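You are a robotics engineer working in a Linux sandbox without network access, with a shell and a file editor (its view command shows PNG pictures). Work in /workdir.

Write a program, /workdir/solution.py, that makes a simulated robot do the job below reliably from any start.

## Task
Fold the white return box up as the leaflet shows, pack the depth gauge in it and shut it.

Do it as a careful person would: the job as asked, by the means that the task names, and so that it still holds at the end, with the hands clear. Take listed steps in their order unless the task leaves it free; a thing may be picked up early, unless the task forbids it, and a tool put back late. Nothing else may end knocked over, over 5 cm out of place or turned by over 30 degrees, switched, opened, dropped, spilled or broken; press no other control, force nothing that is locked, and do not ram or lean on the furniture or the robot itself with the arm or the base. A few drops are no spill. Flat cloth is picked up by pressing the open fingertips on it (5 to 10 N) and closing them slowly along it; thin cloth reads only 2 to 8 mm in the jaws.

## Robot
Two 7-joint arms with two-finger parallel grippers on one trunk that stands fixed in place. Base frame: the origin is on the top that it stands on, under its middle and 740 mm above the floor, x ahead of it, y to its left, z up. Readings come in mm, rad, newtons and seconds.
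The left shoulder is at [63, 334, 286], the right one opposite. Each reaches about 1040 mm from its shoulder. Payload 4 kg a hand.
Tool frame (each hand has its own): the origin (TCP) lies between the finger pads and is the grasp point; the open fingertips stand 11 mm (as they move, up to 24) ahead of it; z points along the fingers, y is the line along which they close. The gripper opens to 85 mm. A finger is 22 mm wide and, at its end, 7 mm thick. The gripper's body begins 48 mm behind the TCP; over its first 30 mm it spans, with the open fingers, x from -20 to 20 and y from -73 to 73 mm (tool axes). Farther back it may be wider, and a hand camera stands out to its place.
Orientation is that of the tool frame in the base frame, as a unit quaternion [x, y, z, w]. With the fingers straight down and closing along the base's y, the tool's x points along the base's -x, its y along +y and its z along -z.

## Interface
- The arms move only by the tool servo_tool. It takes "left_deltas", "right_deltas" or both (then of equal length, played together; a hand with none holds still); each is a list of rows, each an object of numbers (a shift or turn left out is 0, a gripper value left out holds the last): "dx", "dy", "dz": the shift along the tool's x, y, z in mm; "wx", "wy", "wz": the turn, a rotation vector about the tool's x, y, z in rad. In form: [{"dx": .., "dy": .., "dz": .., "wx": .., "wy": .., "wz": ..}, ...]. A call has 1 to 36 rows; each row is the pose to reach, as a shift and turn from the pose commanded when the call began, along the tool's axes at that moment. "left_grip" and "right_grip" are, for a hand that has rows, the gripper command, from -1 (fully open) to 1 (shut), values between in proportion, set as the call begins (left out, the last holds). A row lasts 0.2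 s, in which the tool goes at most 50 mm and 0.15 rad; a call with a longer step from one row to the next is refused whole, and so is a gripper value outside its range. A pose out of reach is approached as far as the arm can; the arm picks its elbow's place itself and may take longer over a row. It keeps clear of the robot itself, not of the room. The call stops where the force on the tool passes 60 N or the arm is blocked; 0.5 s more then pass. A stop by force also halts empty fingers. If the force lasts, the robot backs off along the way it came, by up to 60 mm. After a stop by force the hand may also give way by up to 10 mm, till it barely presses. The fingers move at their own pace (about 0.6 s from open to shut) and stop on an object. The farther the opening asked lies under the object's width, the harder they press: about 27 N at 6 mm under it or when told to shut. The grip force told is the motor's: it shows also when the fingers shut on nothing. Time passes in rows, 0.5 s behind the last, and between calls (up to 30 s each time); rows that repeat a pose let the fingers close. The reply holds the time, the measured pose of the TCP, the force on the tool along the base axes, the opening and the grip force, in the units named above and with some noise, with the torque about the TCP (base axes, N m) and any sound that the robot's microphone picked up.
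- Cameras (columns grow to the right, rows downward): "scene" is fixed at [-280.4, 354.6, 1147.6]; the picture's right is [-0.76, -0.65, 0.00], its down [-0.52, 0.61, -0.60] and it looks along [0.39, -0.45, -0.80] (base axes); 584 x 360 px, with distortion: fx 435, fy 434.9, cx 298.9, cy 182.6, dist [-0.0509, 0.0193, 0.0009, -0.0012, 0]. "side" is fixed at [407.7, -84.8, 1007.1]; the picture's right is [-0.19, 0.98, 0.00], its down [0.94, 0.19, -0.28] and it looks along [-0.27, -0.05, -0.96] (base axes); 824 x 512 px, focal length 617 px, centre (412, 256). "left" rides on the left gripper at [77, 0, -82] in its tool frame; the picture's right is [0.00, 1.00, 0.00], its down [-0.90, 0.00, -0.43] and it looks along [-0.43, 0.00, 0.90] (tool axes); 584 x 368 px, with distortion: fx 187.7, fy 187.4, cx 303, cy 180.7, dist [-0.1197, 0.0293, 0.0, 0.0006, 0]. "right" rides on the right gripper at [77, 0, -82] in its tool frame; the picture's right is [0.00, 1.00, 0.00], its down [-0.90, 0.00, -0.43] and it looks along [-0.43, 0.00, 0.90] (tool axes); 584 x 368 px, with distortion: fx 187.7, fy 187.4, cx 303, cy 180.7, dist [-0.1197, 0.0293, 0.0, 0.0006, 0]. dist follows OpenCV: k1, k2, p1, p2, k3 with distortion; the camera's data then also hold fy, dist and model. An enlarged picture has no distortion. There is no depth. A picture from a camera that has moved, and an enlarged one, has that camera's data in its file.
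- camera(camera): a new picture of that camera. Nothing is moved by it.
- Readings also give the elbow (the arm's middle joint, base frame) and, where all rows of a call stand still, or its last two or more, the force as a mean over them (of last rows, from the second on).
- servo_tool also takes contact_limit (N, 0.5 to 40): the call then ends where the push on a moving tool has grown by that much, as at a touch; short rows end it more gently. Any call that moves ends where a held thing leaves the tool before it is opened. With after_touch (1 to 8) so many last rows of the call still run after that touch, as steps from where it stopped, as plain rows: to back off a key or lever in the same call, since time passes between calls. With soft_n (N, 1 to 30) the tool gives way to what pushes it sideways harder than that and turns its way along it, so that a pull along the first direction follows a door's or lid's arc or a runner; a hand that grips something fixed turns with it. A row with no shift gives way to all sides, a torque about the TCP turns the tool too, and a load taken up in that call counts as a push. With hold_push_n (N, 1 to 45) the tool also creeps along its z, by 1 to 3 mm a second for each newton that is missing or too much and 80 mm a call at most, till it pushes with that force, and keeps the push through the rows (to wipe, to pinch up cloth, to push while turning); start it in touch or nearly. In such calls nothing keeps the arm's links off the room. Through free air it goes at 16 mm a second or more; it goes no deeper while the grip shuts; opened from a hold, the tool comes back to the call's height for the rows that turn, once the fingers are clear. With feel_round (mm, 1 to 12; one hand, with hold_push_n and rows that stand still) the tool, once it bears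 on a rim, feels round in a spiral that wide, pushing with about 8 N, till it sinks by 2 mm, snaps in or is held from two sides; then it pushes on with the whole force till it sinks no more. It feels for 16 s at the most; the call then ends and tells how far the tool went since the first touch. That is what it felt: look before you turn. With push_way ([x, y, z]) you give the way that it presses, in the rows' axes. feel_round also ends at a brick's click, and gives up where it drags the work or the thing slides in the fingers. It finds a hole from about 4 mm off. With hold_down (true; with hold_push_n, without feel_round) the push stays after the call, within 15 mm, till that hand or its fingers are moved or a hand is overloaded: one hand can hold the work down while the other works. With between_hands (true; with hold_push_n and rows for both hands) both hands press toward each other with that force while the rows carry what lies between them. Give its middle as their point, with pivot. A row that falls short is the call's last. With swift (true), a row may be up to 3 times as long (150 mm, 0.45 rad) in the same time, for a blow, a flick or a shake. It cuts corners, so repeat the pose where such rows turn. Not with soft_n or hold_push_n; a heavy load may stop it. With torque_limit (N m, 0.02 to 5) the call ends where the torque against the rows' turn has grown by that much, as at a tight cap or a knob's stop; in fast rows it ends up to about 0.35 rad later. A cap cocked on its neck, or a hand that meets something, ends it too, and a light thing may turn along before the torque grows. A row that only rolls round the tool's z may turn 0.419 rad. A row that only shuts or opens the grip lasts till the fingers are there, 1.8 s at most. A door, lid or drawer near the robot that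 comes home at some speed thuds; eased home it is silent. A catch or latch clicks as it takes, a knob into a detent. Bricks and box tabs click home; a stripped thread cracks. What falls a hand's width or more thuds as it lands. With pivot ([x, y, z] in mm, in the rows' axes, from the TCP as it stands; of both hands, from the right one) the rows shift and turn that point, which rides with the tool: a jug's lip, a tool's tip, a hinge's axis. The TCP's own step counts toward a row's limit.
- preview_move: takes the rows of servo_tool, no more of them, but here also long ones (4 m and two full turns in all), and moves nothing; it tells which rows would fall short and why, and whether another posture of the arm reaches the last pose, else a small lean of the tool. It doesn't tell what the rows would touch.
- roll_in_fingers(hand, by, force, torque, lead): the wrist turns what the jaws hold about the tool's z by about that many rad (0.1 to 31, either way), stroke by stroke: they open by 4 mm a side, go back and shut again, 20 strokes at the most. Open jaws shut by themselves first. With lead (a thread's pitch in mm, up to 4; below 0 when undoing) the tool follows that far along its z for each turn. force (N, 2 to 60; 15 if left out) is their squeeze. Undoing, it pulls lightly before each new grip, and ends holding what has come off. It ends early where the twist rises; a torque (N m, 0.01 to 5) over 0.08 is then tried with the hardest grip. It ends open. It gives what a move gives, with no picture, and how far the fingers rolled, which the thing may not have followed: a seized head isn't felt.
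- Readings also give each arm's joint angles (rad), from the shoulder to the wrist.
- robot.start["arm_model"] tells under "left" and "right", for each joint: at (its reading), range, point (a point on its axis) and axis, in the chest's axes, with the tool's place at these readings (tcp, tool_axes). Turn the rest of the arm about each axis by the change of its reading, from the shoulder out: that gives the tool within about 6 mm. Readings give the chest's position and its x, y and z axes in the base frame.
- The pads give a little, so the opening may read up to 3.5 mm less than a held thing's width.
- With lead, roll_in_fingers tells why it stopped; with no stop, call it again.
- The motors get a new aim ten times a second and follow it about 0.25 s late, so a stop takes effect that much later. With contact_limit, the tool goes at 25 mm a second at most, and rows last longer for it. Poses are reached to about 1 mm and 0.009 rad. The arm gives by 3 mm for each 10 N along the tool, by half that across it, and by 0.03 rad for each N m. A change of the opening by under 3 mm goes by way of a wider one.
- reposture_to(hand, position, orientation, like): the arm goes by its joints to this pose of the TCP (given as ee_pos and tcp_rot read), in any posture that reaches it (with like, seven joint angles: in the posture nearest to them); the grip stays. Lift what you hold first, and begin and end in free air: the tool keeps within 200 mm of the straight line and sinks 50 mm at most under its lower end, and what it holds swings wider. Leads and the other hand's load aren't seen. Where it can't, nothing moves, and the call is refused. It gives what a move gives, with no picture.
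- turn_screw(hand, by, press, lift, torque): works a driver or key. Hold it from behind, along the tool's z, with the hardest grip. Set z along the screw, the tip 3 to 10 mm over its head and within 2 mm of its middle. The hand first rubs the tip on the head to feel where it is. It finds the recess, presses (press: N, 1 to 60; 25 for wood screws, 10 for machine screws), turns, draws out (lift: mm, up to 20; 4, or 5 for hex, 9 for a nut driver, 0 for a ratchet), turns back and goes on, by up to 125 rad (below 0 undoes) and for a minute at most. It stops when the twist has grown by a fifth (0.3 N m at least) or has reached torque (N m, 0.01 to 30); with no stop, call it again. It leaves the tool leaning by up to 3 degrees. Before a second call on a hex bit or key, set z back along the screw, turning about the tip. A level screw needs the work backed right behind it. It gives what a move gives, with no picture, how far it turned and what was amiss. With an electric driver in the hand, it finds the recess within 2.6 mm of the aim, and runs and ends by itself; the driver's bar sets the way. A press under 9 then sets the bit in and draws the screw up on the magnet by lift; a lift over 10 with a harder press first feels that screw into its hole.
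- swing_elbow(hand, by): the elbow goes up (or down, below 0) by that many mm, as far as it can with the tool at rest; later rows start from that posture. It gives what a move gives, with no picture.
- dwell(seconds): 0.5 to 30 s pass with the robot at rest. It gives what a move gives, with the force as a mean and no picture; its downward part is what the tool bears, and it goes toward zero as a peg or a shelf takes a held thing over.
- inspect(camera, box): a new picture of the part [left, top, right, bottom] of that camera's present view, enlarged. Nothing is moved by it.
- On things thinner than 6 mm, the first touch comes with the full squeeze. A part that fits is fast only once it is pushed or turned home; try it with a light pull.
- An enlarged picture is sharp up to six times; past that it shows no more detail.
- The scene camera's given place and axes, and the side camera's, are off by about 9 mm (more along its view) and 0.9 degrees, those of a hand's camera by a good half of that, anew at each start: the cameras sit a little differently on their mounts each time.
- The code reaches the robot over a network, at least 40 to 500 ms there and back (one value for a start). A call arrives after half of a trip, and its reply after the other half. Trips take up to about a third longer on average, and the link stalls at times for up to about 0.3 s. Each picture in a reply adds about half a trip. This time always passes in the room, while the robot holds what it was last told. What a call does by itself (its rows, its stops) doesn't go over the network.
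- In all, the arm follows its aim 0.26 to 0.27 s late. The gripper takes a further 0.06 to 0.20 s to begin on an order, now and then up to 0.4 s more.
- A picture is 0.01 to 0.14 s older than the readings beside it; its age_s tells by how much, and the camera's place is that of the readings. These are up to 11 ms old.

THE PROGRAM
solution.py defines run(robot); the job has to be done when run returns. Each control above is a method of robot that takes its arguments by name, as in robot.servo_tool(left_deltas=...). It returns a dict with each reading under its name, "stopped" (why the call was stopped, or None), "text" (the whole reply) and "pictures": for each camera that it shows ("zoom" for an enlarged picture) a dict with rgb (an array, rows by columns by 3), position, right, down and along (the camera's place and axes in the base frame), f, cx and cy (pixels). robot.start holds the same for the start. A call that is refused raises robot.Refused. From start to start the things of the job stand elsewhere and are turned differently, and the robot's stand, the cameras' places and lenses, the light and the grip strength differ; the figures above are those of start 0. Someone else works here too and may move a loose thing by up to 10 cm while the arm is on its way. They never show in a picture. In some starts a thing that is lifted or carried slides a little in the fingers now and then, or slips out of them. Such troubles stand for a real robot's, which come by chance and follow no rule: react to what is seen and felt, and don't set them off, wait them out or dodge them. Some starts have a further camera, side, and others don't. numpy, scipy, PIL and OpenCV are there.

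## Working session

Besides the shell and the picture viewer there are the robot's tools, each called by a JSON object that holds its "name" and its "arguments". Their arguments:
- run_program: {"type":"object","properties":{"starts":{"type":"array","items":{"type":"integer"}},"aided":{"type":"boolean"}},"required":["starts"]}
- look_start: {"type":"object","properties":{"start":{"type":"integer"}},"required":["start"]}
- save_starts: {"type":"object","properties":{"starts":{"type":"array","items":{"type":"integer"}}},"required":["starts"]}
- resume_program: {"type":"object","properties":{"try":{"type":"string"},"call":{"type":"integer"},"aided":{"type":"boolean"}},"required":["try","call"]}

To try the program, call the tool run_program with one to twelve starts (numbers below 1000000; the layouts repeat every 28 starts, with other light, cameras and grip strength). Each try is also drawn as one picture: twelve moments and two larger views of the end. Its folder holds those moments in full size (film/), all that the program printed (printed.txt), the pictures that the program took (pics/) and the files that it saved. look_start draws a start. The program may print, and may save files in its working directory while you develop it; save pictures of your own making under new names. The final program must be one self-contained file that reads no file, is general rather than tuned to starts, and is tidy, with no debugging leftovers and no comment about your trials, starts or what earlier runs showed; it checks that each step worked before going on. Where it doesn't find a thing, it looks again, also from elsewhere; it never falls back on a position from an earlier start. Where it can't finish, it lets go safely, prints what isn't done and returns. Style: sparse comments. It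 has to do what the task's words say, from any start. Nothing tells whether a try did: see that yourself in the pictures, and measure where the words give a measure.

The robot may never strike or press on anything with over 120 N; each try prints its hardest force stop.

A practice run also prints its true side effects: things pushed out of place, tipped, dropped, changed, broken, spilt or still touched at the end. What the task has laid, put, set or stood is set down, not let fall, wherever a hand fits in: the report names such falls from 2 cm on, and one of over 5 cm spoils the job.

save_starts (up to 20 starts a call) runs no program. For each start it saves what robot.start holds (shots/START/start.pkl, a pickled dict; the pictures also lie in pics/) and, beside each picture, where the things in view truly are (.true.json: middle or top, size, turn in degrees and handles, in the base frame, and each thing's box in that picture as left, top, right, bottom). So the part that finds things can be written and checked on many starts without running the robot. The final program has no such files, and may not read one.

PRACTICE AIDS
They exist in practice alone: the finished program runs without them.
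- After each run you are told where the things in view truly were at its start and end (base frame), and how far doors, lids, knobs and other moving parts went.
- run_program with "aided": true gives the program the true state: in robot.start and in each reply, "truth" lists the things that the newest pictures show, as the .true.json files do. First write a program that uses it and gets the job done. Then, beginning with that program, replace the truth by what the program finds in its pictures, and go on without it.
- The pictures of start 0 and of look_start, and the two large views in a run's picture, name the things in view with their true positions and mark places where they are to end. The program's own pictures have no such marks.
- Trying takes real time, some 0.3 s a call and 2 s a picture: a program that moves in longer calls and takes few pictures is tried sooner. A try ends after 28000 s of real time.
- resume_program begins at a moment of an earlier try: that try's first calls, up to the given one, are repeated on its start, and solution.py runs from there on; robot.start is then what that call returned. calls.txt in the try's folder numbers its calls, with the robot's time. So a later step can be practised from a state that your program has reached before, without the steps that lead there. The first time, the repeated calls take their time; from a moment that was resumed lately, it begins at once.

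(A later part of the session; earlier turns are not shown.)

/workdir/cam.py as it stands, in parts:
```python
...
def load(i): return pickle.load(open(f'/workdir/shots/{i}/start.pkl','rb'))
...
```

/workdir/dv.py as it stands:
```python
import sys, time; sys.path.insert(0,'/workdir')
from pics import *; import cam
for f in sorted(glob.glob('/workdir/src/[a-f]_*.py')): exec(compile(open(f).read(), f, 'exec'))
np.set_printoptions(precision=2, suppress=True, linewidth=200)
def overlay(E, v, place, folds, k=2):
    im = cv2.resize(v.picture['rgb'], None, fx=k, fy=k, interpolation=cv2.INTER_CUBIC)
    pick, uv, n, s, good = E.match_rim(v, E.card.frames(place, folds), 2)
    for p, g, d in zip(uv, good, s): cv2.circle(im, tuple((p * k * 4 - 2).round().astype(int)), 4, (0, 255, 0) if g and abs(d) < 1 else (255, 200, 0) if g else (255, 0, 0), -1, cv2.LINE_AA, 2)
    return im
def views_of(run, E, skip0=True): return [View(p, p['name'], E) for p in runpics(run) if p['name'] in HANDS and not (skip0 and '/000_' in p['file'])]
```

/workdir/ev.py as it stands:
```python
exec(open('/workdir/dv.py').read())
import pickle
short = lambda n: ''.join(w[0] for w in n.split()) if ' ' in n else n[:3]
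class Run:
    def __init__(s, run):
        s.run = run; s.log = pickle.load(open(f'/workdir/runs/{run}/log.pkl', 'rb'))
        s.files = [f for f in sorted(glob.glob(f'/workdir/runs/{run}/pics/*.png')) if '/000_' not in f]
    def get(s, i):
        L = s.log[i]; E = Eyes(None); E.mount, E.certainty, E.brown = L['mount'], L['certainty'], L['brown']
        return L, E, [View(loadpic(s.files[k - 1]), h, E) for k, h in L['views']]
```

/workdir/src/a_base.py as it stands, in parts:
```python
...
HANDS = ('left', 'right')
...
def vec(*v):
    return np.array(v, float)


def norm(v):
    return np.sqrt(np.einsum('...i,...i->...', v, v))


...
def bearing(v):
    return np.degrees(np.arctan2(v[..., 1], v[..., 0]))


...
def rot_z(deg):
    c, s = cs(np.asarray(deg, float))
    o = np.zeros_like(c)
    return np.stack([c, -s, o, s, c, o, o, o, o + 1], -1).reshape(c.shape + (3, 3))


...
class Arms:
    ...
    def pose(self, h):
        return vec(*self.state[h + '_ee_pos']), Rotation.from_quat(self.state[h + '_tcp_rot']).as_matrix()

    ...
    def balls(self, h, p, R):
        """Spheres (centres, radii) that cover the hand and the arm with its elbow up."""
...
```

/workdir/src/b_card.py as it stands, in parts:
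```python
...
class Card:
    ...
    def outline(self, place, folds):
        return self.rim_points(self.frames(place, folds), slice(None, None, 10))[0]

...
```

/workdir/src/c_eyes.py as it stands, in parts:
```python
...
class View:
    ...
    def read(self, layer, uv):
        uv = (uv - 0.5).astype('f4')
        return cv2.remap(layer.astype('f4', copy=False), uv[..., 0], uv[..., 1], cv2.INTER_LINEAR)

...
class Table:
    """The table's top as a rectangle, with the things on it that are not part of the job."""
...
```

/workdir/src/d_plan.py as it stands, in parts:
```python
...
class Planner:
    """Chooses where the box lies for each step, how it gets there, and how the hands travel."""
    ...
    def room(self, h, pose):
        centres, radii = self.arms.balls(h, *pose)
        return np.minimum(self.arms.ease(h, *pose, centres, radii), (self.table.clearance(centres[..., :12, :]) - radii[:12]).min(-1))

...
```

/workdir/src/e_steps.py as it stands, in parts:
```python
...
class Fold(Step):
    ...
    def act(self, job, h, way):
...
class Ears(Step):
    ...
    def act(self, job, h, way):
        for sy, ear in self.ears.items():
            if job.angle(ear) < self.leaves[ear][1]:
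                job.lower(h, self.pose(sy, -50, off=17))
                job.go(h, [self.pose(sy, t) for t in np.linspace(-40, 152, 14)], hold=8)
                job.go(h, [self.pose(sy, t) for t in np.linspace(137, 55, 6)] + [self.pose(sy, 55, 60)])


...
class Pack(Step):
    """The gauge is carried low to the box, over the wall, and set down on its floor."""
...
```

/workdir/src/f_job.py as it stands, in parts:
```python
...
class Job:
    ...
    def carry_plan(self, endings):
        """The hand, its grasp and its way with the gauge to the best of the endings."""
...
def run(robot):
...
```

View /tmp/o.png

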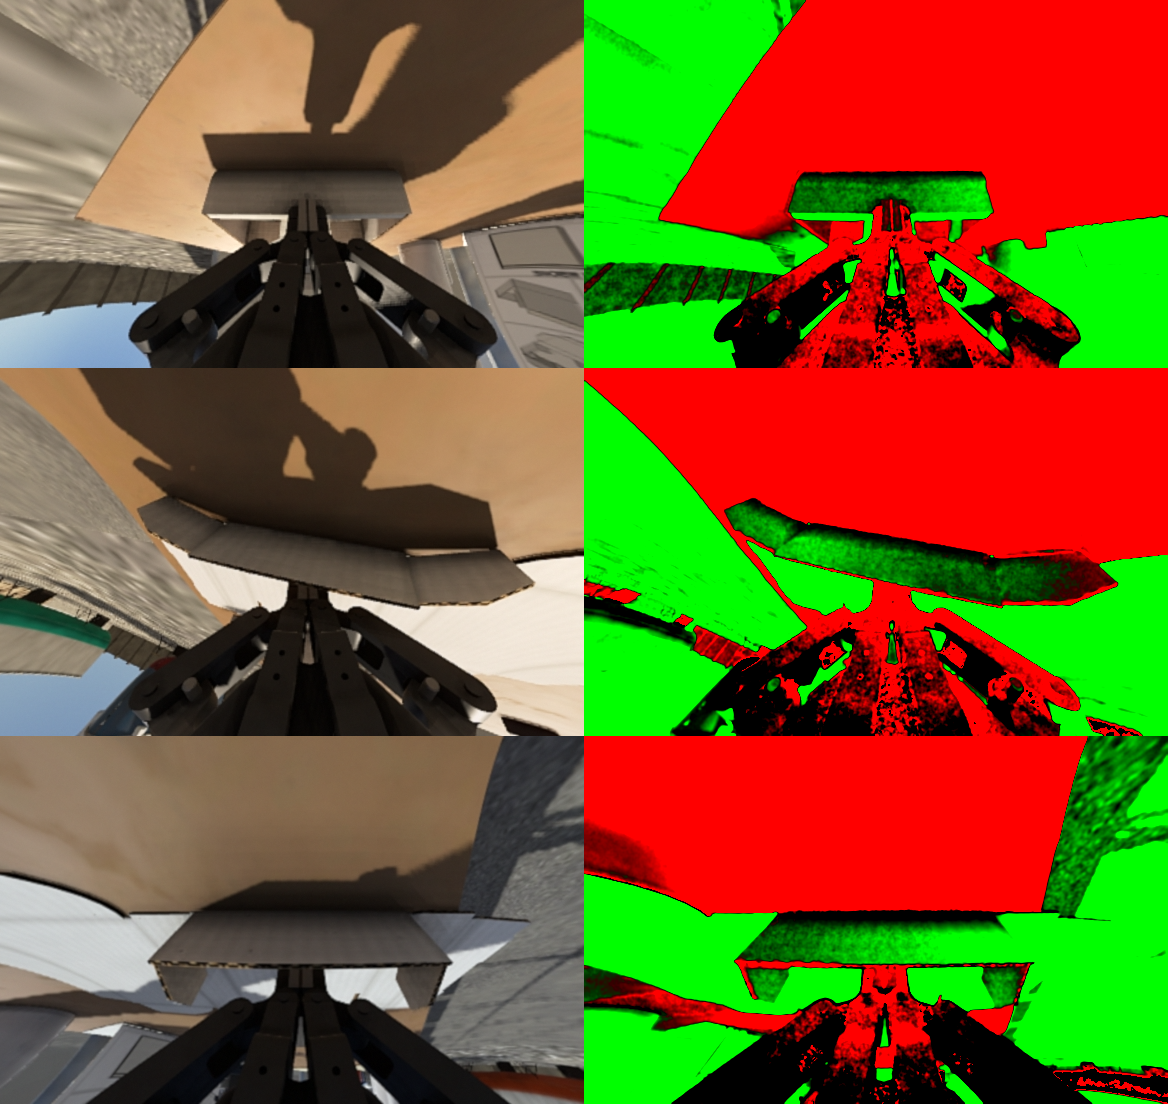

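```bash
cd /workdir && cat > e3.py <<'E'
exec(open('/workdir/ev.py').read())
def job_at(run, k):
    st = pickle.load(open(f'runs/{run}/state_{k:02d}.pkl', 'rb')); n = int(run.split('start')[1]) % 28
    class R: start = cam.load(n)
    j = Job(R); t = Table.__new__(Table); t.__dict__.update(st['table']); j.planner = Planner(j.arms, j.card, t)
    j.place, j.folds = st['place'], st['folds']; g = st.get('gauge'); j.gauge = st['gauge_place'] if 'gauge_place' in st else vec(*g['centre'][:2], g['yaw']); j.arms.aim = st['poses']
    return j
if __name__ == '__main__':
    j = job_at('051_start24', 12); print(j.place, j.gauge, {short(a): round(b) for a, b in j.folds.items()})
    j.carry_gauge = lambda e: globals().update(P=j.carry_plan(e))
    Pack().act(j, 'left', 0); h, grasp, way = P; B = rot_z(j.place[2]).T; rim = j.card.outline(j.place, j.folds)
    for p, R in way:
        c, r = j.arms.balls(h, p, R)
        print(h, (B @ (p - vec(*j.place[:2], 0))).round(), round(bearing(B @ R[:, 0])), round(norm(rim[:, :2] - p[:2]).min()), round(j.planner.room(h, (p, R))))
    print(np.c_[rim][:, :2].shape)
E
python3 e3.py
```

```text
[380.27  39.53 -10.37] [300. 445. -90.] {'ls': 88, 'lfe': 90, 'lbe': 84, 'rs': 87, 'rfe': 90, 'rbe': 82, 'top': 83, 'inn': 96, 'fro': 84, 'lw': 61, 'rw': 56, 'fla': 67, 'bac': 54, 'lid': 0}
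left [-152.  384.   34.] -80 245 27
left [-122.  379.   34.] -74 232 49
left [-91. 370.  34.] -68 218 71
left [-60. 357.  34.] -63 205 93
left [-30. 340.  34.] -57 188 115
left [ -1. 320.  34.] -51 167 130
left [ 27. 295.  34.] -46 143 134
left [ 53. 267.  34.] -40 115 142
left [ 77. 235.  34.] -34 85 154
left [ 99. 200.  34.] -28 54 171
left [117. 161.  34.] -23 41 186
left [132. 120.  34.] -17 39 178
left [144.  75.  34.] -11 52 171
left [152.  29.  34.] -6 67 156
left [155. -20.  34.] 0 70 134
left [155. -20.  68.] 0 70 130
left [-0. -5. 68.] 0 50 190
left [-0. -5. 26.] 0 50 193
(151, 2)
```

```bash
cd /workdir && cat > e4.py <<'E'
exec(open('/workdir/ev.py').read())
for run in sys.argv[1:]:
    M = pickle.load(open(f'runs/{run}/moves.pkl', 'rb'))
    class R: start = cam.load(int(run.split('start')[1]) % 28)
    A = Arms(R); last = {}
    for i, m in enumerate(M):
        if 'left_elbow' not in m: continue
        A.state = m
        for h in HANDS:
            c, r = A.balls(h, *A.pose(h)); e = vec(*m[h + '_elbow'])
            if h not in last or norm(e - last[h]) > 50:
                last[h] = e; print(i, h, A.pose(h)[0].round(), 'elbow', e.round(), 'model-real', (c[12] - e).round(), np.round(m[h + '_joint angles'], 2))
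E
python3 e4.py 056_start20 | head -40
```

```text
2 left [465. 190. 216.] elbow [322. 222. 598.] model-real [ 7. 63.  8.] [ 0.4   0.73  0.45  1.28 -0.44  1.72 -1.78]
2 right [357. 156. 215.] elbow [ 269. -164.  613.] model-real [-113.   37.   28.] [ 0.69  0.7  -0.79  1.41  0.77  1.16  1.82]
5 right [354. 158.  66.] elbow [ 298. -112.  556.] model-real [-115.   47.   33.] [ 0.77  0.88 -0.63  1.58  0.96  0.87  1.6 ]
11 left [468. 192.  83.] elbow [368. 204. 544.] model-real [12. 72.  9.] [ 0.4   0.91  0.44  1.4  -0.5   1.45 -1.69]
23 left [447. 184.  52.] elbow [262. 166. 612.] model-real [27. 78. 16.] [ 0.71  0.66  0.52  1.97 -0.53  0.64 -1.72]
27 left [449. 185. 215.] elbow [173. 212. 674.] model-real [20. 69.  8.] [ 0.86  0.39  0.69  1.77 -0.28  1.08 -1.93]
28 right [356. 155. 228.] elbow [ 268. -170.  617.] model-real [-115.   38.   28.] [ 0.69  0.68 -0.8   1.39  0.76  1.19  1.83]
31 left [466. 192. 214.] elbow [321. 216. 596.] model-real [ 9. 69. 10.] [ 0.42  0.74  0.5   1.28 -0.46  1.72 -1.77]
34 right [354. 159.  65.] elbow [ 297. -112.  556.] model-real [-112.   48.   31.] [ 0.76  0.88 -0.64  1.57  0.96  0.87  1.61]
40 left [467. 192.  86.] elbow [370. 202. 541.] model-real [ 8. 75. 15.] [ 0.41  0.91  0.46  1.4  -0.51  1.46 -1.68]
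52 left [447. 187.  48.] elbow [262. 160. 614.] model-real [31. 83. 12.] [ 0.72  0.68  0.53  1.97 -0.56  0.64 -1.7 ]
56 left [450. 188. 216.] elbow [173. 207. 672.] model-real [21. 75.  9.] [ 0.86  0.4   0.72  1.76 -0.29  1.09 -1.92]
57 right [354. 158. 229.] elbow [ 265. -170.  617.] model-real [-113.   39.   28.] [ 0.69  0.68 -0.8   1.39  0.76  1.19  1.83]
60 left [470. 195. 214.] elbow [324. 216. 594.] model-real [ 6. 70. 11.] [ 0.43  0.74  0.52  1.28 -0.47  1.73 -1.75]
63 right [357. 162.  66.] elbow [ 297. -110.  557.] model-real [-113.   45.   30.] [ 0.77  0.88 -0.63  1.57  0.97  0.86  1.6 ]
69 left [468. 197.  85.] elbow [369. 202. 542.] model-real [10. 78. 13.] [ 0.41  0.91  0.48  1.41 -0.52  1.46 -1.67]
81 left [450. 188.  49.] elbow [265. 159. 607.] model-real [29. 86. 18.] [ 0.72  0.68  0.55  1.97 -0.57  0.65 -1.68]
87 left [454. 192. 215.] elbow [175. 205. 668.] model-real [22. 77. 13.] [ 0.86  0.4   0.73  1.76 -0.3   1.1  -1.89]
88 right [356. 161. 230.] elbow [ 267. -165.  613.] model-real [-113.   35.   31.] [ 0.7   0.68 -0.78  1.37  0.75  1.19  1.86]
91 left [472. 195. 215.] elbow [327. 215. 590.] model-real [ 6. 73. 13.] [ 0.43  0.75  0.54  1.26 -0.48  1.74 -1.75]
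94 right [355. 163.  66.] elbow [ 295. -111.  558.] model-real [-110.   47.   28.] [ 0.77  0.88 -0.62  1.56  0.94  0.86  1.62]
100 left [470. 198.  86.] elbow [370. 196. 539.] model-real [ 9. 84. 16.] [ 0.42  0.92  0.49  1.4  -0.53  1.47 -1.66]
112 left [451. 191.  48.] elbow [268. 156. 610.] model-real [28. 90. 15.] [ 0.72  0.69  0.56  1.96 -0.59  0.66 -1.66]
116 left [453. 192. 215.] elbow [175. 204. 669.] model-real [22. 78. 12.] [ 0.87  0.41  0.75  1.76 -0.31  1.1  -1.89]
117 right [357. 161. 228.] elbow [ 260. -166.  617.] model-real [-106.   37.   26.] [ 0.71  0.68 -0.76  1.38  0.74  1.17  1.85]
120 left [472. 198. 214.] elbow [327. 221. 596.] model-real [ 5. 67.  8.] [ 0.4   0.74  0.48  1.27 -0.44  1.72 -1.78]
123 right [360. 166.  68.] elbow [ 292. -108.  557.] model-real [-105.   45.   27.] [ 0.78  0.88 -0.61  1.54  0.93  0.86  1.64]
129 left [473. 202.  84.] elbow [370. 214. 540.] model-real [12. 70. 13.] [ 0.37  0.91  0.44  1.4  -0.5   1.45 -1.68]
141 left [452. 192.  51.] elbow [267. 166. 611.] model-real [27. 81. 14.] [ 0.69  0.67  0.51  1.96 -0.53  0.64 -1.71]
153 left [462. 196. 216.] elbow [188. 211. 670.] model-real [14. 71.  9.] [ 0.8   0.41  0.68  1.73 -0.29  1.1  -1.9 ]
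154 right [360. 161. 216.] elbow [ 267. -163.  613.] model-real [-108.   39.   26.] [ 0.71  0.69 -0.74  1.38  0.74  1.16  1.86]
```

```bash
cd /workdir; wc -l src/*.py; cat src/a_base.py
```

```text
  245 src/a_base.py
   99 src/b_card.py
  247 src/c_eyes.py
  165 src/d_plan.py
  283 src/e_steps.py
  354 src/f_job.py
   70 src/z_debug.py
 1463 total
"""Fold the white return box, pack the depth gauge in it and shut it.

Lengths are mm, angles degrees, forces N. The box frame has its origin under the middle of the
floor panel, X toward the right side and Y toward the lid.
"""
import itertools
import re

import cv2
import numpy as np
from scipy import ndimage
from scipy.spatial.transform import Rotation

HANDS = ('left', 'right')
OTHER = {'left': 'right', 'right': 'left'}


class Setback(Exception):
    """A step did not work and may be tried again."""


class GiveUp(Exception):
    """The job cannot be finished."""


# ---------------------------------------------------------------- geometry

def vec(*v):
    return np.array(v, float)


def norm(v):
    return np.sqrt(np.einsum('...i,...i->...', v, v))


def unit(v):
    return v / np.maximum(norm(v), 1e-9)[..., None]


def cs(deg):
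    return np.cos(np.radians(deg)), np.sin(np.radians(deg))


def wrap(deg):
    return (deg + 180) % 360 - 180


def bearing(v):
    return np.degrees(np.arctan2(v[..., 1], v[..., 0]))


def rot(v):
    return Rotation.from_rotvec(v).as_matrix()


def rot_log(R):
    return Rotation.from_matrix(R).as_rotvec()


def rot_z(deg):
    c, s = cs(np.asarray(deg, float))
    o = np.zeros_like(c)
    return np.stack([c, -s, o, s, c, o, o, o, o + 1], -1).reshape(c.shape + (3, 3))


def tool(heading, lean=(0, 0)):
    """Fingers down, the camera toward heading, the hand leaning toward +x and +y by lean."""
    z = unit(vec(-np.tan(np.radians(lean[0])), -np.tan(np.radians(lean[1])), -1))
    x = vec(*cs(heading), 0)
    x = unit(x - z * (x @ z))
    return np.stack([x, np.cross(z, x), z], 1)


def finger_reach(opening):
    return 24.1 - 55 * (1 - np.sqrt(1 - ((opening / 2 - 5) / 57.15) ** 2))


def tip_at(point, R, offset=(0, 0, 24)):
    """The tool pose that puts the given point of the fingers on point."""
    return np.asarray(point, float) - R @ vec(*offset), R


def finger(point, heading, lean=(0, 0)):
    return tip_at(point, tool(heading, lean))


def raised(pose, dz):
    return pose[0] + vec(0, 0, dz), pose[1]


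def above(pose, z):
    return raised(pose, max(0, z - pose[0][2]))


def stacked(poses):
    return np.array([p for p, _ in poses]), np.array([R for _, R in poses])


def place_points(place, points):
    return points @ np.swapaxes(rot_z(place[..., 2]), -1, -2) + (place * vec(1, 1, 0))[..., None, :]


def place_pose(place, pose):
    """A pose in the box frame, seen from the base; place is (x, y, yaw), or an array of them."""
    B = rot_z(place[..., 2])
    return B @ pose[0] + place * vec(1, 1, 0), B @ pose[1]


# ---------------------------------------------------------------- arms

UPPER_ARM, FOREARM, WRIST = 420.8, 314.3, 309.5
HAND_BALLS = vec((0, 0, 5, 20), (0, 42, -45, 30), (0, -42, -45, 30), (0, 0, -100, 45), (77, 0, -90, 33),
                 (-55, 0, -115, 28), (0, 0, -170, 45), (0, 0, -240, 45), (0, 0, -WRIST, 52))
FOOT = 47


class Arms:
    def __init__(self, robot):
        self.robot = robot
        self.state = robot.start
        chest = vec(*robot.start['chest position'])
        self.shoulder = {}
        for h in HANDS:
            points = robot.start['arm_model'][h]['point']
            self.shoulder[h] = chest + vec(*points[0][:2], points[1][2])
        self.feet = vec((0, 0), *(s[:2] for s in self.shoulder.values()))
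        self.aim = {h: self.pose(h) for h in HANDS}
        self.opening = {h: 85 for h in HANDS}
        self.heard = ''

    def note(self, reply):
        if 'left_ee_pos' in reply:
            self.state = reply
        return reply

    def pose(self, h):
        return vec(*self.state[h + '_ee_pos']), Rotation.from_quat(self.state[h + '_tcp_rot']).as_matrix()

    def force(self, h):
        return vec(*self.state.get(h + '_mean force', self.state[h + '_contact_force']))

    def gap(self, h):
        return self.state[h + '_opening']

    def dwell(self, seconds):
        self.note(self.robot.dwell(seconds=seconds))

    def deltas(self, h, poses):
        p0, R0 = self.aim[h]
        return [dict(zip(('dx', 'dy', 'dz', 'wx', 'wy', 'wz'), map(float, (*R0.T @ (p - p0), *rot_log(R0.T @ R)))))
                for p, R in poses]

    def move(self, paths, step=45, turn=0.14, hold=0, grip=None, laden=False, **options):
        """Play the hands' lists of poses together; raises Setback where they are stopped or fall short."""
        count = max(map(len, paths.values()))
        paths = {h: [self.aim[h]] + p + p[-1:] * (count - len(p)) for h, p in paths.items()}
        rows = {h: [] for h in paths}
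        for i in range(count):
            legs = {h: (p[i + 1][0] - p[i][0], rot_log(p[i][1].T @ p[i + 1][1])) for h, p in paths.items()}
            n = int(np.ceil(max(max(norm(d) / step, norm(w) / turn, 1e-3) for d, w in legs.values())))
            for h, (d, w) in legs.items():
                rows[h] += [(paths[h][i][0] + d * k / n, paths[h][i][1] @ rot(w * k / n)) for k in range(1, n + 1)]
        for h in rows:
            rows[h] += rows[h][-1:] * hold
        self.opening.update(grip or {})
        total = len(next(iter(rows.values())))
        for part in np.array_split(np.arange(total), -(-total // 36)):
            args = dict(options)
            for h in rows:
                args[h + '_deltas'] = self.deltas(h, [rows[h][k] for k in part])
                args[h + '_grip'] = float(np.clip(1 - self.opening[h] / 42.5, -1, 1))
            reply = self.note(self.robot.servo_tool(**args))
            self.heard += reply.get('heard') or ''
            self.aim.update({h: rows[h][part[-1]] for h in rows})
            if reply['stopped'] or 'out of reach' in reply['text']:
                wanted, rest = dict(self.aim), re.search(r'row (\d+).*left the tool', reply['stopped'] or '')
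                self.settle(*HANDS)
                if laden or not rest:
                    raise Setback(reply['stopped'] or 'a pose was out of reach')
                # Card that slips from between the fingers ends a call too, and relaxes both arms.
                rest = {h: rows[h][part[0] + int(rest[1]):] or rows[h][-1:] for h in rows}
                return self.move({h: rest.get(h, [wanted[h]]) for h in HANDS}, step, turn, 2, **options)

    def settle(self, *hands):
        """In free air, take the measured pose as the commanded one."""
        for h in hands:
            self.aim[h] = self.pose(h)

    def balls(self, h, p, R):
        """Spheres (centres, radii) that cover the hand and the arm with its elbow up."""
        hand = p[..., None, :] + HAND_BALLS[:, :3] @ np.swapaxes(R, -1, -2)
        S, wrist = self.shoulder[h], hand[..., -1, :]
        span = np.clip(norm(wrist - S), 150, 730)[..., None]
        u = unit(wrist - S)
        along = (UPPER_ARM ** 2 - FOREARM ** 2 + span ** 2) / (2 * span)
        elbow = S + u * along + unit(vec(0, 0, 1) - u * u[..., 2:]) * np.sqrt(np.maximum(UPPER_ARM ** 2 - along ** 2, 0))
        links = [wrist + (elbow - wrist) * t for t in (.25, .5, .75, 1)] + [elbow + (S - elbow) * t for t in (.25, .5, .75, 1)]
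        return np.concatenate([hand, np.stack(links, -2)], -2), np.r_[HAND_BALLS[:, 3], [50] * 8]

    def roll(self, h, p, R):
        """The camera's heading round the tool, counted from the way the arm reaches out."""
        x, z = R[..., 0], R[..., 2]
        level = x - (z - vec(0, 0, 1)) * x[..., 2:] / (z[..., 2:] - 1)
        return wrap(bearing(level) - bearing(p - z * WRIST - self.shoulder[h]))

    def ease(self, h, p, R, centres, radii):
        """How far (about mm) a pose is from the arm's limits and the robot's own feet."""
        wrist, elbow = centres[..., 8, :], centres[..., 12, :]
        span = norm(wrist - self.shoulder[h])
        bend = np.degrees(np.arccos(np.clip(np.sum(unit(wrist - elbow) * R[..., 2], -1), -1, 1)))
        feet = norm(centres[..., :9, None, :2] - self.feet).min(-1) - radii[:9] - FOOT - 8
        return np.min([span - 245, 715 - span, 2.5 * (113 - bend), 1.5 * (172 - abs(self.roll(h, p, R))), feet.min(-1)], 0)

    def apart(self, poses, skip=0):
        """The clearance between the two arms; skip leaves out so many spheres of both hands."""
        (a, ra), (b, rb) = (self.balls(h, *poses[h]) for h in HANDS)
        gaps = norm(a[..., :, None, :] - b[..., None, :, :]) - ra[:, None] - rb
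        gaps[..., :skip, :skip] = 1e3
        return gaps.min((-1, -2))

    def swing(self, h, start, goal, count, bulge=0):
        """Poses along an arc round the shoulder that never rolls the wrist through its stop."""
        S, ends = self.shoulder[h], []
        for p, R in (start, goal):
            lean = np.cross(vec(0, 0, -1), R[:, 2])
            lean = unit(lean) * np.arcsin(min(1, norm(lean)))
            heading = bearing(rot(-lean) @ R[:, 0])
            out = bearing(p - R[:, 2] * WRIST - S)
            ends.append(vec(norm((p - S)[:2]), bearing(p - S), p[2], *lean[:2], out + wrap(heading - out)))
        poses = []
        for t in np.linspace(0, 1, count + 1)[1:]:
            r, a, z, lx, ly, heading = ends[0] + (ends[1] - ends[0]) * t
            poses.append((vec(*(S[:2] + (r + bulge * np.sin(np.pi * t)) * vec(*cs(a))), z), rot(vec(lx, ly, 0)) @ tool(heading)))
        return poses

    def straighten(self, h, pose):
        """Take the pose in the plain posture with the elbow up."""
        side = -1 if h == 'left' else 1
        out, roll = np.radians(bearing(pose[0] - self.shoulder[h])), np.radians(self.roll(h, *pose))
        try:
            self.note(self.robot.reposture_to(hand=h, position=pose[0].tolist(), like=[side * out, .2, 0, 1.5, 0, 1.4, side * roll],
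                                              orientation=Rotation.from_matrix(pose[1]).as_quat().tolist()))
        except self.robot.Refused:
            self.move({h: self.swing(h, self.aim[h], pose, 8)}, hold=2)
        self.settle(h)
```

```bash
cd /workdir; cat src/b_card.py; cat src/c_eyes.py
```

```text
# ---------------------------------------------------------------- the card

CARD = 3.0
HALF_X, HALF_Y, WALL = 81.5, 61.5, 39.0
EAR_Y, TOP_Y, INNER_Y, INNER_END = 58.2, 100.5, 107.4, 145.5
LID_Y, FLAP_Y, WING_X, WING = 101.0, 213.7, 77.2, 30.5
BACK = LID_Y - HALF_Y
SIDES = {-1: 'left', 1: 'right'}
GAUGE = vec(92, 52, 19)


def panels():
    """name: (parent, outline when flat); the first edge of an outline is its hinge."""
    def across(*half):
        return [(-half[0][0], half[0][1]), *half, *[(-x, y) for x, y in half[:0:-1]]]

    table = {
        'floor': (None, across((HALF_X, -HALF_Y), (HALF_X, HALF_Y))),
        'front': ('floor', across((HALF_X, -HALF_Y), (HALF_X, -TOP_Y))),
        'top': ('front', across((79.5, -TOP_Y), (79.5, -INNER_Y))),
        'inner': ('top', across((79.5, -INNER_Y), (76, -INNER_END))),
        'back': ('floor', across((HALF_X, HALF_Y), (HALF_X, LID_Y))),
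        'lid': ('back', across((WING_X, LID_Y), (WING_X, FLAP_Y))),
        'flap': ('lid', across((72.5, FLAP_Y), (61, 244.7))),
    }
    right = {
        'side': ('floor', [(HALF_X, -EAR_Y), (HALF_X, EAR_Y), (120.5, EAR_Y), (120.5, -EAR_Y)]),
        'front ear': ('side', [(84, -EAR_Y), (119, -EAR_Y), (119, -89), (108.7, -108.8), (84, -108.8)]),
        'back ear': ('side', [(84, EAR_Y), (119, EAR_Y), (119, 85), (108.7, 105.3), (84, 105.3)]),
        'wing': ('lid', [(WING_X, 107), (WING_X, 208), (107.7, 196.3), (107.7, 142.5), (100.5, 125), (88, 112)]),
    }
    for sx, side in SIDES.items():
        for name, (parent, outline) in right.items():
            table[f'{side} {name}'] = (f'{side} side' if parent == 'side' else parent, [(sx * x, y) for x, y in outline])
    return {name: (parent, vec(*outline)) for name, (parent, outline) in table.items()}


class Card:
    """The blank as hinged slabs, with points along their rims to match with pictures."""

    def __init__(self):
        self.panels = panels()
        self.names = list(self.panels)
        self.slabs, self.axes, rim = [], [], []
        for i, (name, (parent, outline)) in enumerate(self.panels.items()):
            ends = np.roll(outline, -1, 0)
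            ways = unit(ends - outline)
            out = ways[:, ::-1] * vec(1, -1)
            out *= np.sign(np.sum(out * (outline - outline.mean(0)), 1))[:, None]
            hinges = [o[:2] for n, (p, o) in self.panels.items() if p == name or (n == name and parent)]
            folded = [any(abs((h - a) @ o).max() < 0.1 for h in hinges) for a, o in zip(outline, out)]
            self.slabs.append((np.r_[np.c_[out, np.zeros(len(out))], [(0, 0, 1), (0, 0, -1)]],
                               np.r_[np.sum(out * outline, 1), CARD, 0], np.r_[folded, 1, 1]))
            self.axes.append(np.cross(vec(*-out[0], 0), vec(0, 0, 1)))
            for a, b, way in zip(outline, ends, ways):
                count = int(norm(b - a) / 6)
                rim += [(i, *(a + (b - a) * (k + .5) / count), z, *way, 0) for k in range(count) for z in (0, CARD)]
        rim = vec(*rim)
        self.owner, self.rim, self.ways = rim[:, 0].astype(int), rim[:, 1:4], rim[:, 4:]

    def hanging_on(self, hinge):
        return [self.names.index(hinge)] + [i for n, (parent, _) in self.panels.items() if parent == hinge for i in self.hanging_on(n)]

    def frames(self, place, folds):
        """Each panel's turn and shift from the flat blank to the base frame."""
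        done = {None: (rot_z(place[2]), vec(*place[:2], 0))}
        for (name, (parent, outline)), axis in zip(self.panels.items(), self.axes):
            R, t = done[parent]
            Q, hinge = rot(axis * np.radians(folds.get(name, 0))), vec(*outline[0], CARD / 2)
            done[name] = R @ Q, t + R @ (hinge - Q @ hinge)
        return np.array([done[n][0] for n in self.names]), np.array([done[n][1] for n in self.names])

    def rim_points(self, frames, pick):
        R, t = (f[self.owner[pick]] for f in frames)
        return np.einsum('nij,nj->ni', R, self.rim[pick]) + t, np.einsum('nij,nj->ni', R, self.ways[pick])

    def outline(self, place, folds):
        return self.rim_points(self.frames(place, folds), slice(None, None, 10))[0]

    def shadow(self, place, folds):
        """Points on the table under the card."""
        patch = ground(place, (280, 280), 8)
        return patch[np.isfinite(self.cast(self.frames(place, folds), vec(*place[:2], 5000), patch)[0])]

    def cast(self, frames, eye, targets):
        """Along rays from the eye: the share of the way to the first panel, and whether it is white there."""
        rays = (targets - eye).reshape(-1, 3)
        depth, white = np.full(len(rays), np.inf), np.zeros(len(rays))
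        for (normals, offsets, colour), R, t in zip(self.slabs, *frames):
            normals = normals @ R.T
            rate = rays @ normals.T
            reach = (offsets + normals @ (t - eye)) / np.where(rate == 0, 1e-9, rate)
            entries = np.where(rate < 0, reach, -np.inf)
            entry = entries.max(1)
            hit = (entry < np.where(rate >= 0, reach, np.inf).min(1)) & (entry > 0) & (entry < depth)
            depth[hit], white[hit] = entry[hit], colour[entries[hit].argmax(1)]
        return depth.reshape(targets.shape[:-1]), white.reshape(targets.shape[:-1])


# ---------------------------------------------------------------- seeing

class View:
    """One picture of a hand's camera, in colour measures that shadows hardly change."""

    def __init__(self, picture, hand, eyes):
        self.picture, self.hand, self.eyes = picture, hand, eyes
        self.axes = vec(picture['right'], picture['down'], picture['along'])
        rgb = picture['rgb'].astype('f4')
        soft = cv2.GaussianBlur(rgb, (0, 0), 0.8)
        logs = np.log(soft + 3)
        hue = logs[..., 0] - logs[..., 2]
        if hand not in eyes.brown:
            lit = hue[soft.max(2) > 45]
            eyes.brown[hand] = np.median(lit[lit > np.percentile(lit, 96) - 0.12])
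        brown = eyes.brown[hand]
        self.hue = hue - brown
        self.light = soft.mean(2)
        self.green = logs[..., 1] - (logs[..., 0] + logs[..., 2]) / 2
        self.pale = (rgb[..., 1] + rgb[..., 2]) / 2 - rgb[..., 0] * (np.exp(-brown) + np.exp(0.06 - brown / 2)) / 2
        self.wood = np.clip((self.hue + 0.3) / 0.1, 0, 1) * (abs(self.green - 0.06) < 0.16)
        self.white = np.clip((-0.28 - self.hue) / 0.1, 0, 1) * np.clip((self.light - 40) / 25, 0, 1)

    def eye(self):
        return vec(*self.picture['position']) + self.eyes.mount[self.hand][:3] @ self.axes

    def project(self, points, mount=None):
        c, m = self.picture, self.eyes.mount[self.hand] if mount is None else mount
        q = ((points - vec(*c['position'])) @ self.axes.T - m[:3]) @ rot(np.radians(m[3:]))
        z = np.maximum(q[..., 2], 1e-3)
        x, y = q[..., 0] / z, q[..., 1] / z
        r2 = np.minimum(x * x + y * y, 6)
        k1, k2, p1, p2, k3 = c.get('dist', [0] * 5)
        k = 1 + k1 * r2 + k2 * r2 ** 2 + k3 * r2 ** 3
        uv = np.stack([c['f'] * (x * k + 2 * p1 * x * y + p2 * (r2 + 2 * x * x)) + c['cx'],
                       c.get('fy', c['f']) * (y * k + 2 * p2 * x * y + p1 * (r2 + 2 * y * y)) + c['cy']], -1)
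        return np.where((r2 < 6)[..., None], uv, -1e3)

    def read(self, layer, uv):
        uv = (uv - 0.5).astype('f4')
        return cv2.remap(layer.astype('f4', copy=False), uv[..., 0], uv[..., 1], cv2.INTER_LINEAR)

    def plan(self, layer, grid):
        return self.read(layer, self.project(grid))


def ground(centre, half, cell, z=0.0):
    x, y = (centre[k] + np.arange(-half[k], half[k] + 1e-6, cell) for k in (0, 1))
    return np.stack(np.broadcast_arrays(x[:, None], y[None, :], z), -1)


def best_match(layers, patterns, grid, turns):
    """Slide and turn the patterns over the layers; gives (score, x, y, turn) of the best fit."""
    best, mid = (-np.inf,), (len(patterns[0]) - 1) // 2
    layers = [cv2.copyMakeBorder(a.astype('f4'), mid, mid, mid, mid, cv2.BORDER_CONSTANT) for a in layers]
    for turn in turns:
        M = cv2.getRotationMatrix2D((mid, mid), float(turn), 1)
        score = sum(cv2.matchTemplate(a, cv2.warpAffine(p.astype('f4'), M, p.shape), cv2.TM_CCORR)
                    for a, p in zip(layers, patterns))
        at = np.unravel_index(score.argmax(), score.shape)
        best = max(best, (float(score[at]), *grid[at][:2], float(turn)))
    return best


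def rim_pattern(mask, width):
    """Weights that sum to one just inside the mask, and to minus one just outside."""
    inside = mask & (ndimage.distance_transform_edt(mask) <= width)
    outside = ~mask & (ndimage.distance_transform_edt(~mask) <= width)
    return inside / max(inside.sum(), 1) - outside / max(outside.sum(), 1)


class Eyes:
    PROFILE = np.arange(-4, 4.1, 0.5)

    def __init__(self, arms):
        self.arms, self.card, self.brown = arms, Card(), {}
        self.mount = {h: np.zeros(6) for h in (*HANDS, 'scene')}
        self.certainty = np.diag(np.tile(vec(4, 4, 5, .5, .5, .5), 2) ** -2)

    def look(self, h):
        return View(self.arms.note(self.arms.robot.camera(camera=h))['pictures'][h], h, self)

    def search(self, views, place, folds, half, turns, cell=4):
        """The box's rough place, within half of the given one; gives its score too."""
        frames = self.card.frames(place, folds)
        patch, grid = ground(place, (280, 280), cell), ground(place, (half + 280, half + 280), cell)
        layers = [v.plan(v.white - v.wood, grid) / 2 / len(views) for v in views]
        patterns = [rim_pattern(np.isfinite(self.card.cast(frames, v.eye(), patch)[0]), 14 / cell) for v in views]
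        if not any(folds.values()):
            layers, patterns = [np.clip(sum(layers) * len(views), -.5, .5)], patterns[:1]
        score, x, y, turn = best_match(layers, patterns, grid, turns)
        return vec(x, y, wrap(place[2] + turn)), score

    def bare(self, views, place, folds):
        """The share of the card's outline in the pictures that shows the table instead."""
        frames, patch, wood, seen = self.card.frames(place, folds), ground(place, (300, 300), 5), 0, 1
        for v in views:
            mask = ndimage.binary_erosion(np.isfinite(self.card.cast(frames, v.eye(), patch)[0]))
            wood += np.sum(v.plan(v.wood, patch)[mask] > 0.8)
            seen += np.sum(v.plan(v.wood + v.white, patch)[mask] > 0.8)
        return wood / seen

    def scan(self, views, place, folds, group, usual):
        """The angles, shared evenly by the group of hinges, at which their panels best match the pictures."""
        moved, options = np.isin(self.card.owner, self.card.hanging_on(group[0])), []
        for total in np.arange(0, usual + 26, 5):
            angles = {name: total / len(group) for name in group}
            frames = self.card.frames(place, {**folds, **angles})
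            found = [self.match_rim(v, frames, 3, moved) for v in views]
            options.append((sum(np.sum(good * (1 - abs(shift) / 5)) for *_, shift, good in found), -abs(total - usual), angles))
        return max(options, key=lambda o: o[:2])[2]

    def match_rim(self, view, frames, span, among=True):
        """For the rim points in view: their indices, pixels, normals, and the shift to the edge seen there."""
        card, eye = self.card, view.eye()
        points, ways = card.rim_points(frames, slice(None))
        across = unit(np.cross(ways, points - eye))
        uv = view.project(points)
        normal = unit(view.project(points + ways * .5) - uv)[:, ::-1] * vec(1, -1)
        rate = np.sum((view.project(points + across * .1) - uv) * normal, 1) * 10
        size = vec(*view.pale.shape[::-1])
        pick = np.flatnonzero(((uv > 8) & (uv < size - 8)).all(1) & (abs(rate) > 0.1) & among)
        fan = lambda pixels: points[pick, None] + (across[pick] / rate[pick, None])[:, None] * pixels[:, None]
        depth, white = card.cast(frames, eye, fan(vec(-.2, .2)))
        pick = pick[(white[:, 0] != white[:, 1]) & (depth.min(1) > 0.985)]
        if not len(pick):
            return pick, uv[pick], normal[pick], np.zeros(0), np.zeros(0, bool)
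        fine = card.cast(frames, eye, fan(np.arange(-6.125, 6.2, .25)))[1]
        model = ndimage.gaussian_filter1d((fine[:, 1:] + fine[:, :-1]) / 2, 3.2, axis=1)[:, 8:-8:2]
        model -= model.mean(1, keepdims=True)
        power = np.maximum(np.sum(model ** 2, 1), 1e-6)[:, None]
        lines = uv[pick, None] + normal[pick, None] * np.arange(-4 - span, 4.1 + span, .5)[:, None]
        pale, hue = (np.lib.stride_tricks.sliding_window_view(view.read(a, lines), 17, 1) for a in (view.pale, view.hue))
        gain = np.einsum('nsk,nk->ns', pale, model) / power
        likeness = gain * np.sqrt(power / (17 * pale.var(2) + 17 * 2 ** 2))
        likeness[(np.einsum('nsk,nk->ns', hue, model) / power > -0.22) | (gain < 10)] = 0
        rows, k = np.arange(len(pick)), np.clip(likeness.argmax(1), 1, likeness.shape[1] - 2)
        a, b, c = (likeness[rows, k + d] for d in (-1, 0, 1))
        shift = (k + np.clip((a - c) / np.minimum(2 * (a - 2 * b + c), -1e-6), -.5, .5)) / 2 - span
        return pick, uv[pick], normal[pick], shift, (b > 0.85) & (b >= a) & (b >= c) & (np.minimum(a, c) > 0)

    def refine(self, views, place, folds, loose=None, learn=False):
        """Fit the box's place, the loose hinges {name: spread} and the cameras' mounts to the edges seen."""
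        loose, card, before = loose or {}, self.card, dict(self.mount)
        x0 = np.r_[self.mount['left'], self.mount['right'], place, [folds.get(n, 0) for n in loose]]
        prior = np.diag(np.r_[np.zeros(12), vec(30, 30, 10, *loose.values()) ** -2])
        prior[:12, :12] = self.certainty
        frames_of = lambda x: card.frames(x[12:15], {**folds, **dict(zip(loose, x[15:]))})
        mount_of = lambda x, v: x[:6] if v.hand == 'left' else x[6:12]
        x = x0.copy()
        for span in (8, 5, 3, 2, 2):
            self.mount = dict(before, left=x[:6], right=x[6:12])
            found = [self.match_rim(v, frames_of(x), span) for v in views]
            trials = [x] + list(x + 0.01 * np.eye(len(x)))
            frames = [frames_of(y) if k == 0 or k > 12 else None for k, y in enumerate(trials)]
            J, r = [], []
            for v, (pick, _, normal, shift, good) in zip(views, found):
                along = np.array([np.sum(v.project(card.rim_points(f or frames[0], pick[good])[0], mount_of(y, v)) * normal[good], 1)
                                  for y, f in zip(trials, frames)])
                J.append((along[1:] - along[0]).T / 0.01)
                r.append(shift[good])
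            J, r, dx = np.concatenate(J), np.concatenate(r), np.zeros(len(x))
            for width in span * vec(1, .6, .4, .25):
                w = 1 / (1 + ((r - J @ dx) / width) ** 2) ** 2
                information = J.T * w @ J + prior
                dx = np.linalg.solve(information, J.T * w @ r + prior @ (x0 - x))
            x = x + dx
        close = np.sum(abs(r - J @ dx) < 1)
        fit = Fit(x[12:15], {**folds, **dict(zip(loose, x[15:]))}, close / max(1, sum(len(f[0]) for f in found)), close,
                  np.sqrt(np.diag(np.linalg.inv(information)))[12:])
        self.mount = before
        if learn and fit.share > 0.3:
            self.mount = dict(before, left=x[:6], right=x[6:12])
            self.certainty = np.linalg.inv(np.linalg.inv(information)[:12, :12])
        return fit


class Fit:
    def __init__(self, place, folds, share, count, spread):
        self.place, self.folds, self.share, self.count, self.spread = place, folds, share, count, spread


def find_gauge(views, centre, half, cell, turns):
    """Match the gauge's top (dark frame, pale display, green button); gives its place and a score."""
    x, y, _ = np.moveaxis(ground((0, 0), (66, 66), cell), -1, 0)
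    mean = lambda mask: mask / mask.sum()
    body, button = (abs(x) < 46) & (abs(y) < 26), (abs(x - 31) < 11) & (abs(y + 10) < 7)
    display = (abs(x + 10) < 26) & (abs(y) < 17)
    frame = body & ~display & (x < 18)
    patterns = [(mean(display) - mean(frame)) / 3, 2 * (mean(button) - mean(frame)), -rim_pattern(body, 10 / cell) / 3]
    grid = ground(centre, (half, half), cell, GAUGE[2])
    found = []
    for v in views:
        layers = np.log(np.clip(v.light, 25, None)), np.clip(v.green, 0.1, 0.4), v.wood
        seen = v.plan(np.ones_like(v.wood), grid) > 0.99
        found.append(best_match([seen * v.plan(a - a.mean(), grid) for a in layers], patterns, grid, turns))
    score, *place = max(found)
    return vec(*place), score


class Table:
    """The table's top as a rectangle, with the things on it that are not part of the job."""
    CELL, HALF, TALL = 10, 1100, 280

    def __init__(self, views, covered, feet):
        grid = ground((0, 0), (self.HALF, self.HALF), self.CELL)
        xy = grid[..., :2]
        free = np.max([v.plan(v.wood, grid) for v in views], 0) > 0.5
        known = norm(xy[..., None, :] - feet).min(-1) < FOOT + 15
        known[self.cells(covered)] = True
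        free |= ndimage.binary_dilation(known, iterations=2)
        parts, _ = ndimage.label(ndimage.binary_opening(free, iterations=3))
        top = xy[parts == np.bincount(parts[parts > 0]).argmax()]
        top = top + np.random.default_rng(0).uniform(-.5, .5, top.shape) * self.CELL
        bins = np.arange(-1.5 * self.HALF, 1.5 * self.HALF, self.CELL)
        counts = lambda turn: np.array([np.histogram(a, bins)[0] for a in (top @ rot_z(turn)[:2, :2]).T])
        turn = max(np.arange(0, 90, 0.5), key=lambda t: np.sum((counts(t)[:, 2:] - counts(t)[:, :-2]) ** 2.0))
        low, high = np.array([bins[np.flatnonzero(c > 0.2 * c.max())[[0, -1]] + (0, 1)] for c in counts(turn)]).T
        axes = rot_z(turn)[:2, :2].T
        self.normals, self.limits = np.r_[-axes, axes], np.r_[-low, high]
        inside = self.limits - xy @ self.normals.T
        things = ndimage.binary_opening((inside.min(-1) > 0) & ~free, np.ones((5, 5)))
        distance, nearest = ndimage.distance_transform_edt(~things, return_indices=True)
        self.distance = (distance - 0.5) * self.CELL
        # A wall may stand close behind the side that the things are on.
        long_sides = np.tile(high - low == min(high - low), 2)
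        crowd = np.sum(inside[things & (norm(xy - vec(200, 0)) < 700)] < 250, 0)
        rear = np.argmax(crowd * long_sides)
        self.overhang = np.where(np.arange(4) == rear, 50, np.where(long_sides, 600, 100))
        # The leaflet leans back from its front edge.
        parts, count = ndimage.label(things)
        fronts = np.r_[0, ndimage.maximum(inside[..., rear], parts, np.arange(count) + 1)]
        self.depth = fronts[parts[tuple(nearest)]] - inside[..., rear] + 15

    def cells(self, points):
        index = np.round((points[..., :2] + self.HALF) / self.CELL).astype(int).clip(0, 2 * self.HALF // self.CELL)
        return index[..., 0], index[..., 1]

    def inside(self, points):
        return (self.limits - points[..., :2] @ self.normals.T).min(-1)

    def clearance(self, points):
        cells, z = self.cells(points), points[..., 2]
        beside = np.maximum(self.distance[cells], np.maximum(z - self.TALL, 0.42 * z - 0.91 * self.depth[cells]))
        return np.minimum(beside, (self.limits + self.overhang - points[..., :2] @ self.normals.T).min(-1))
```

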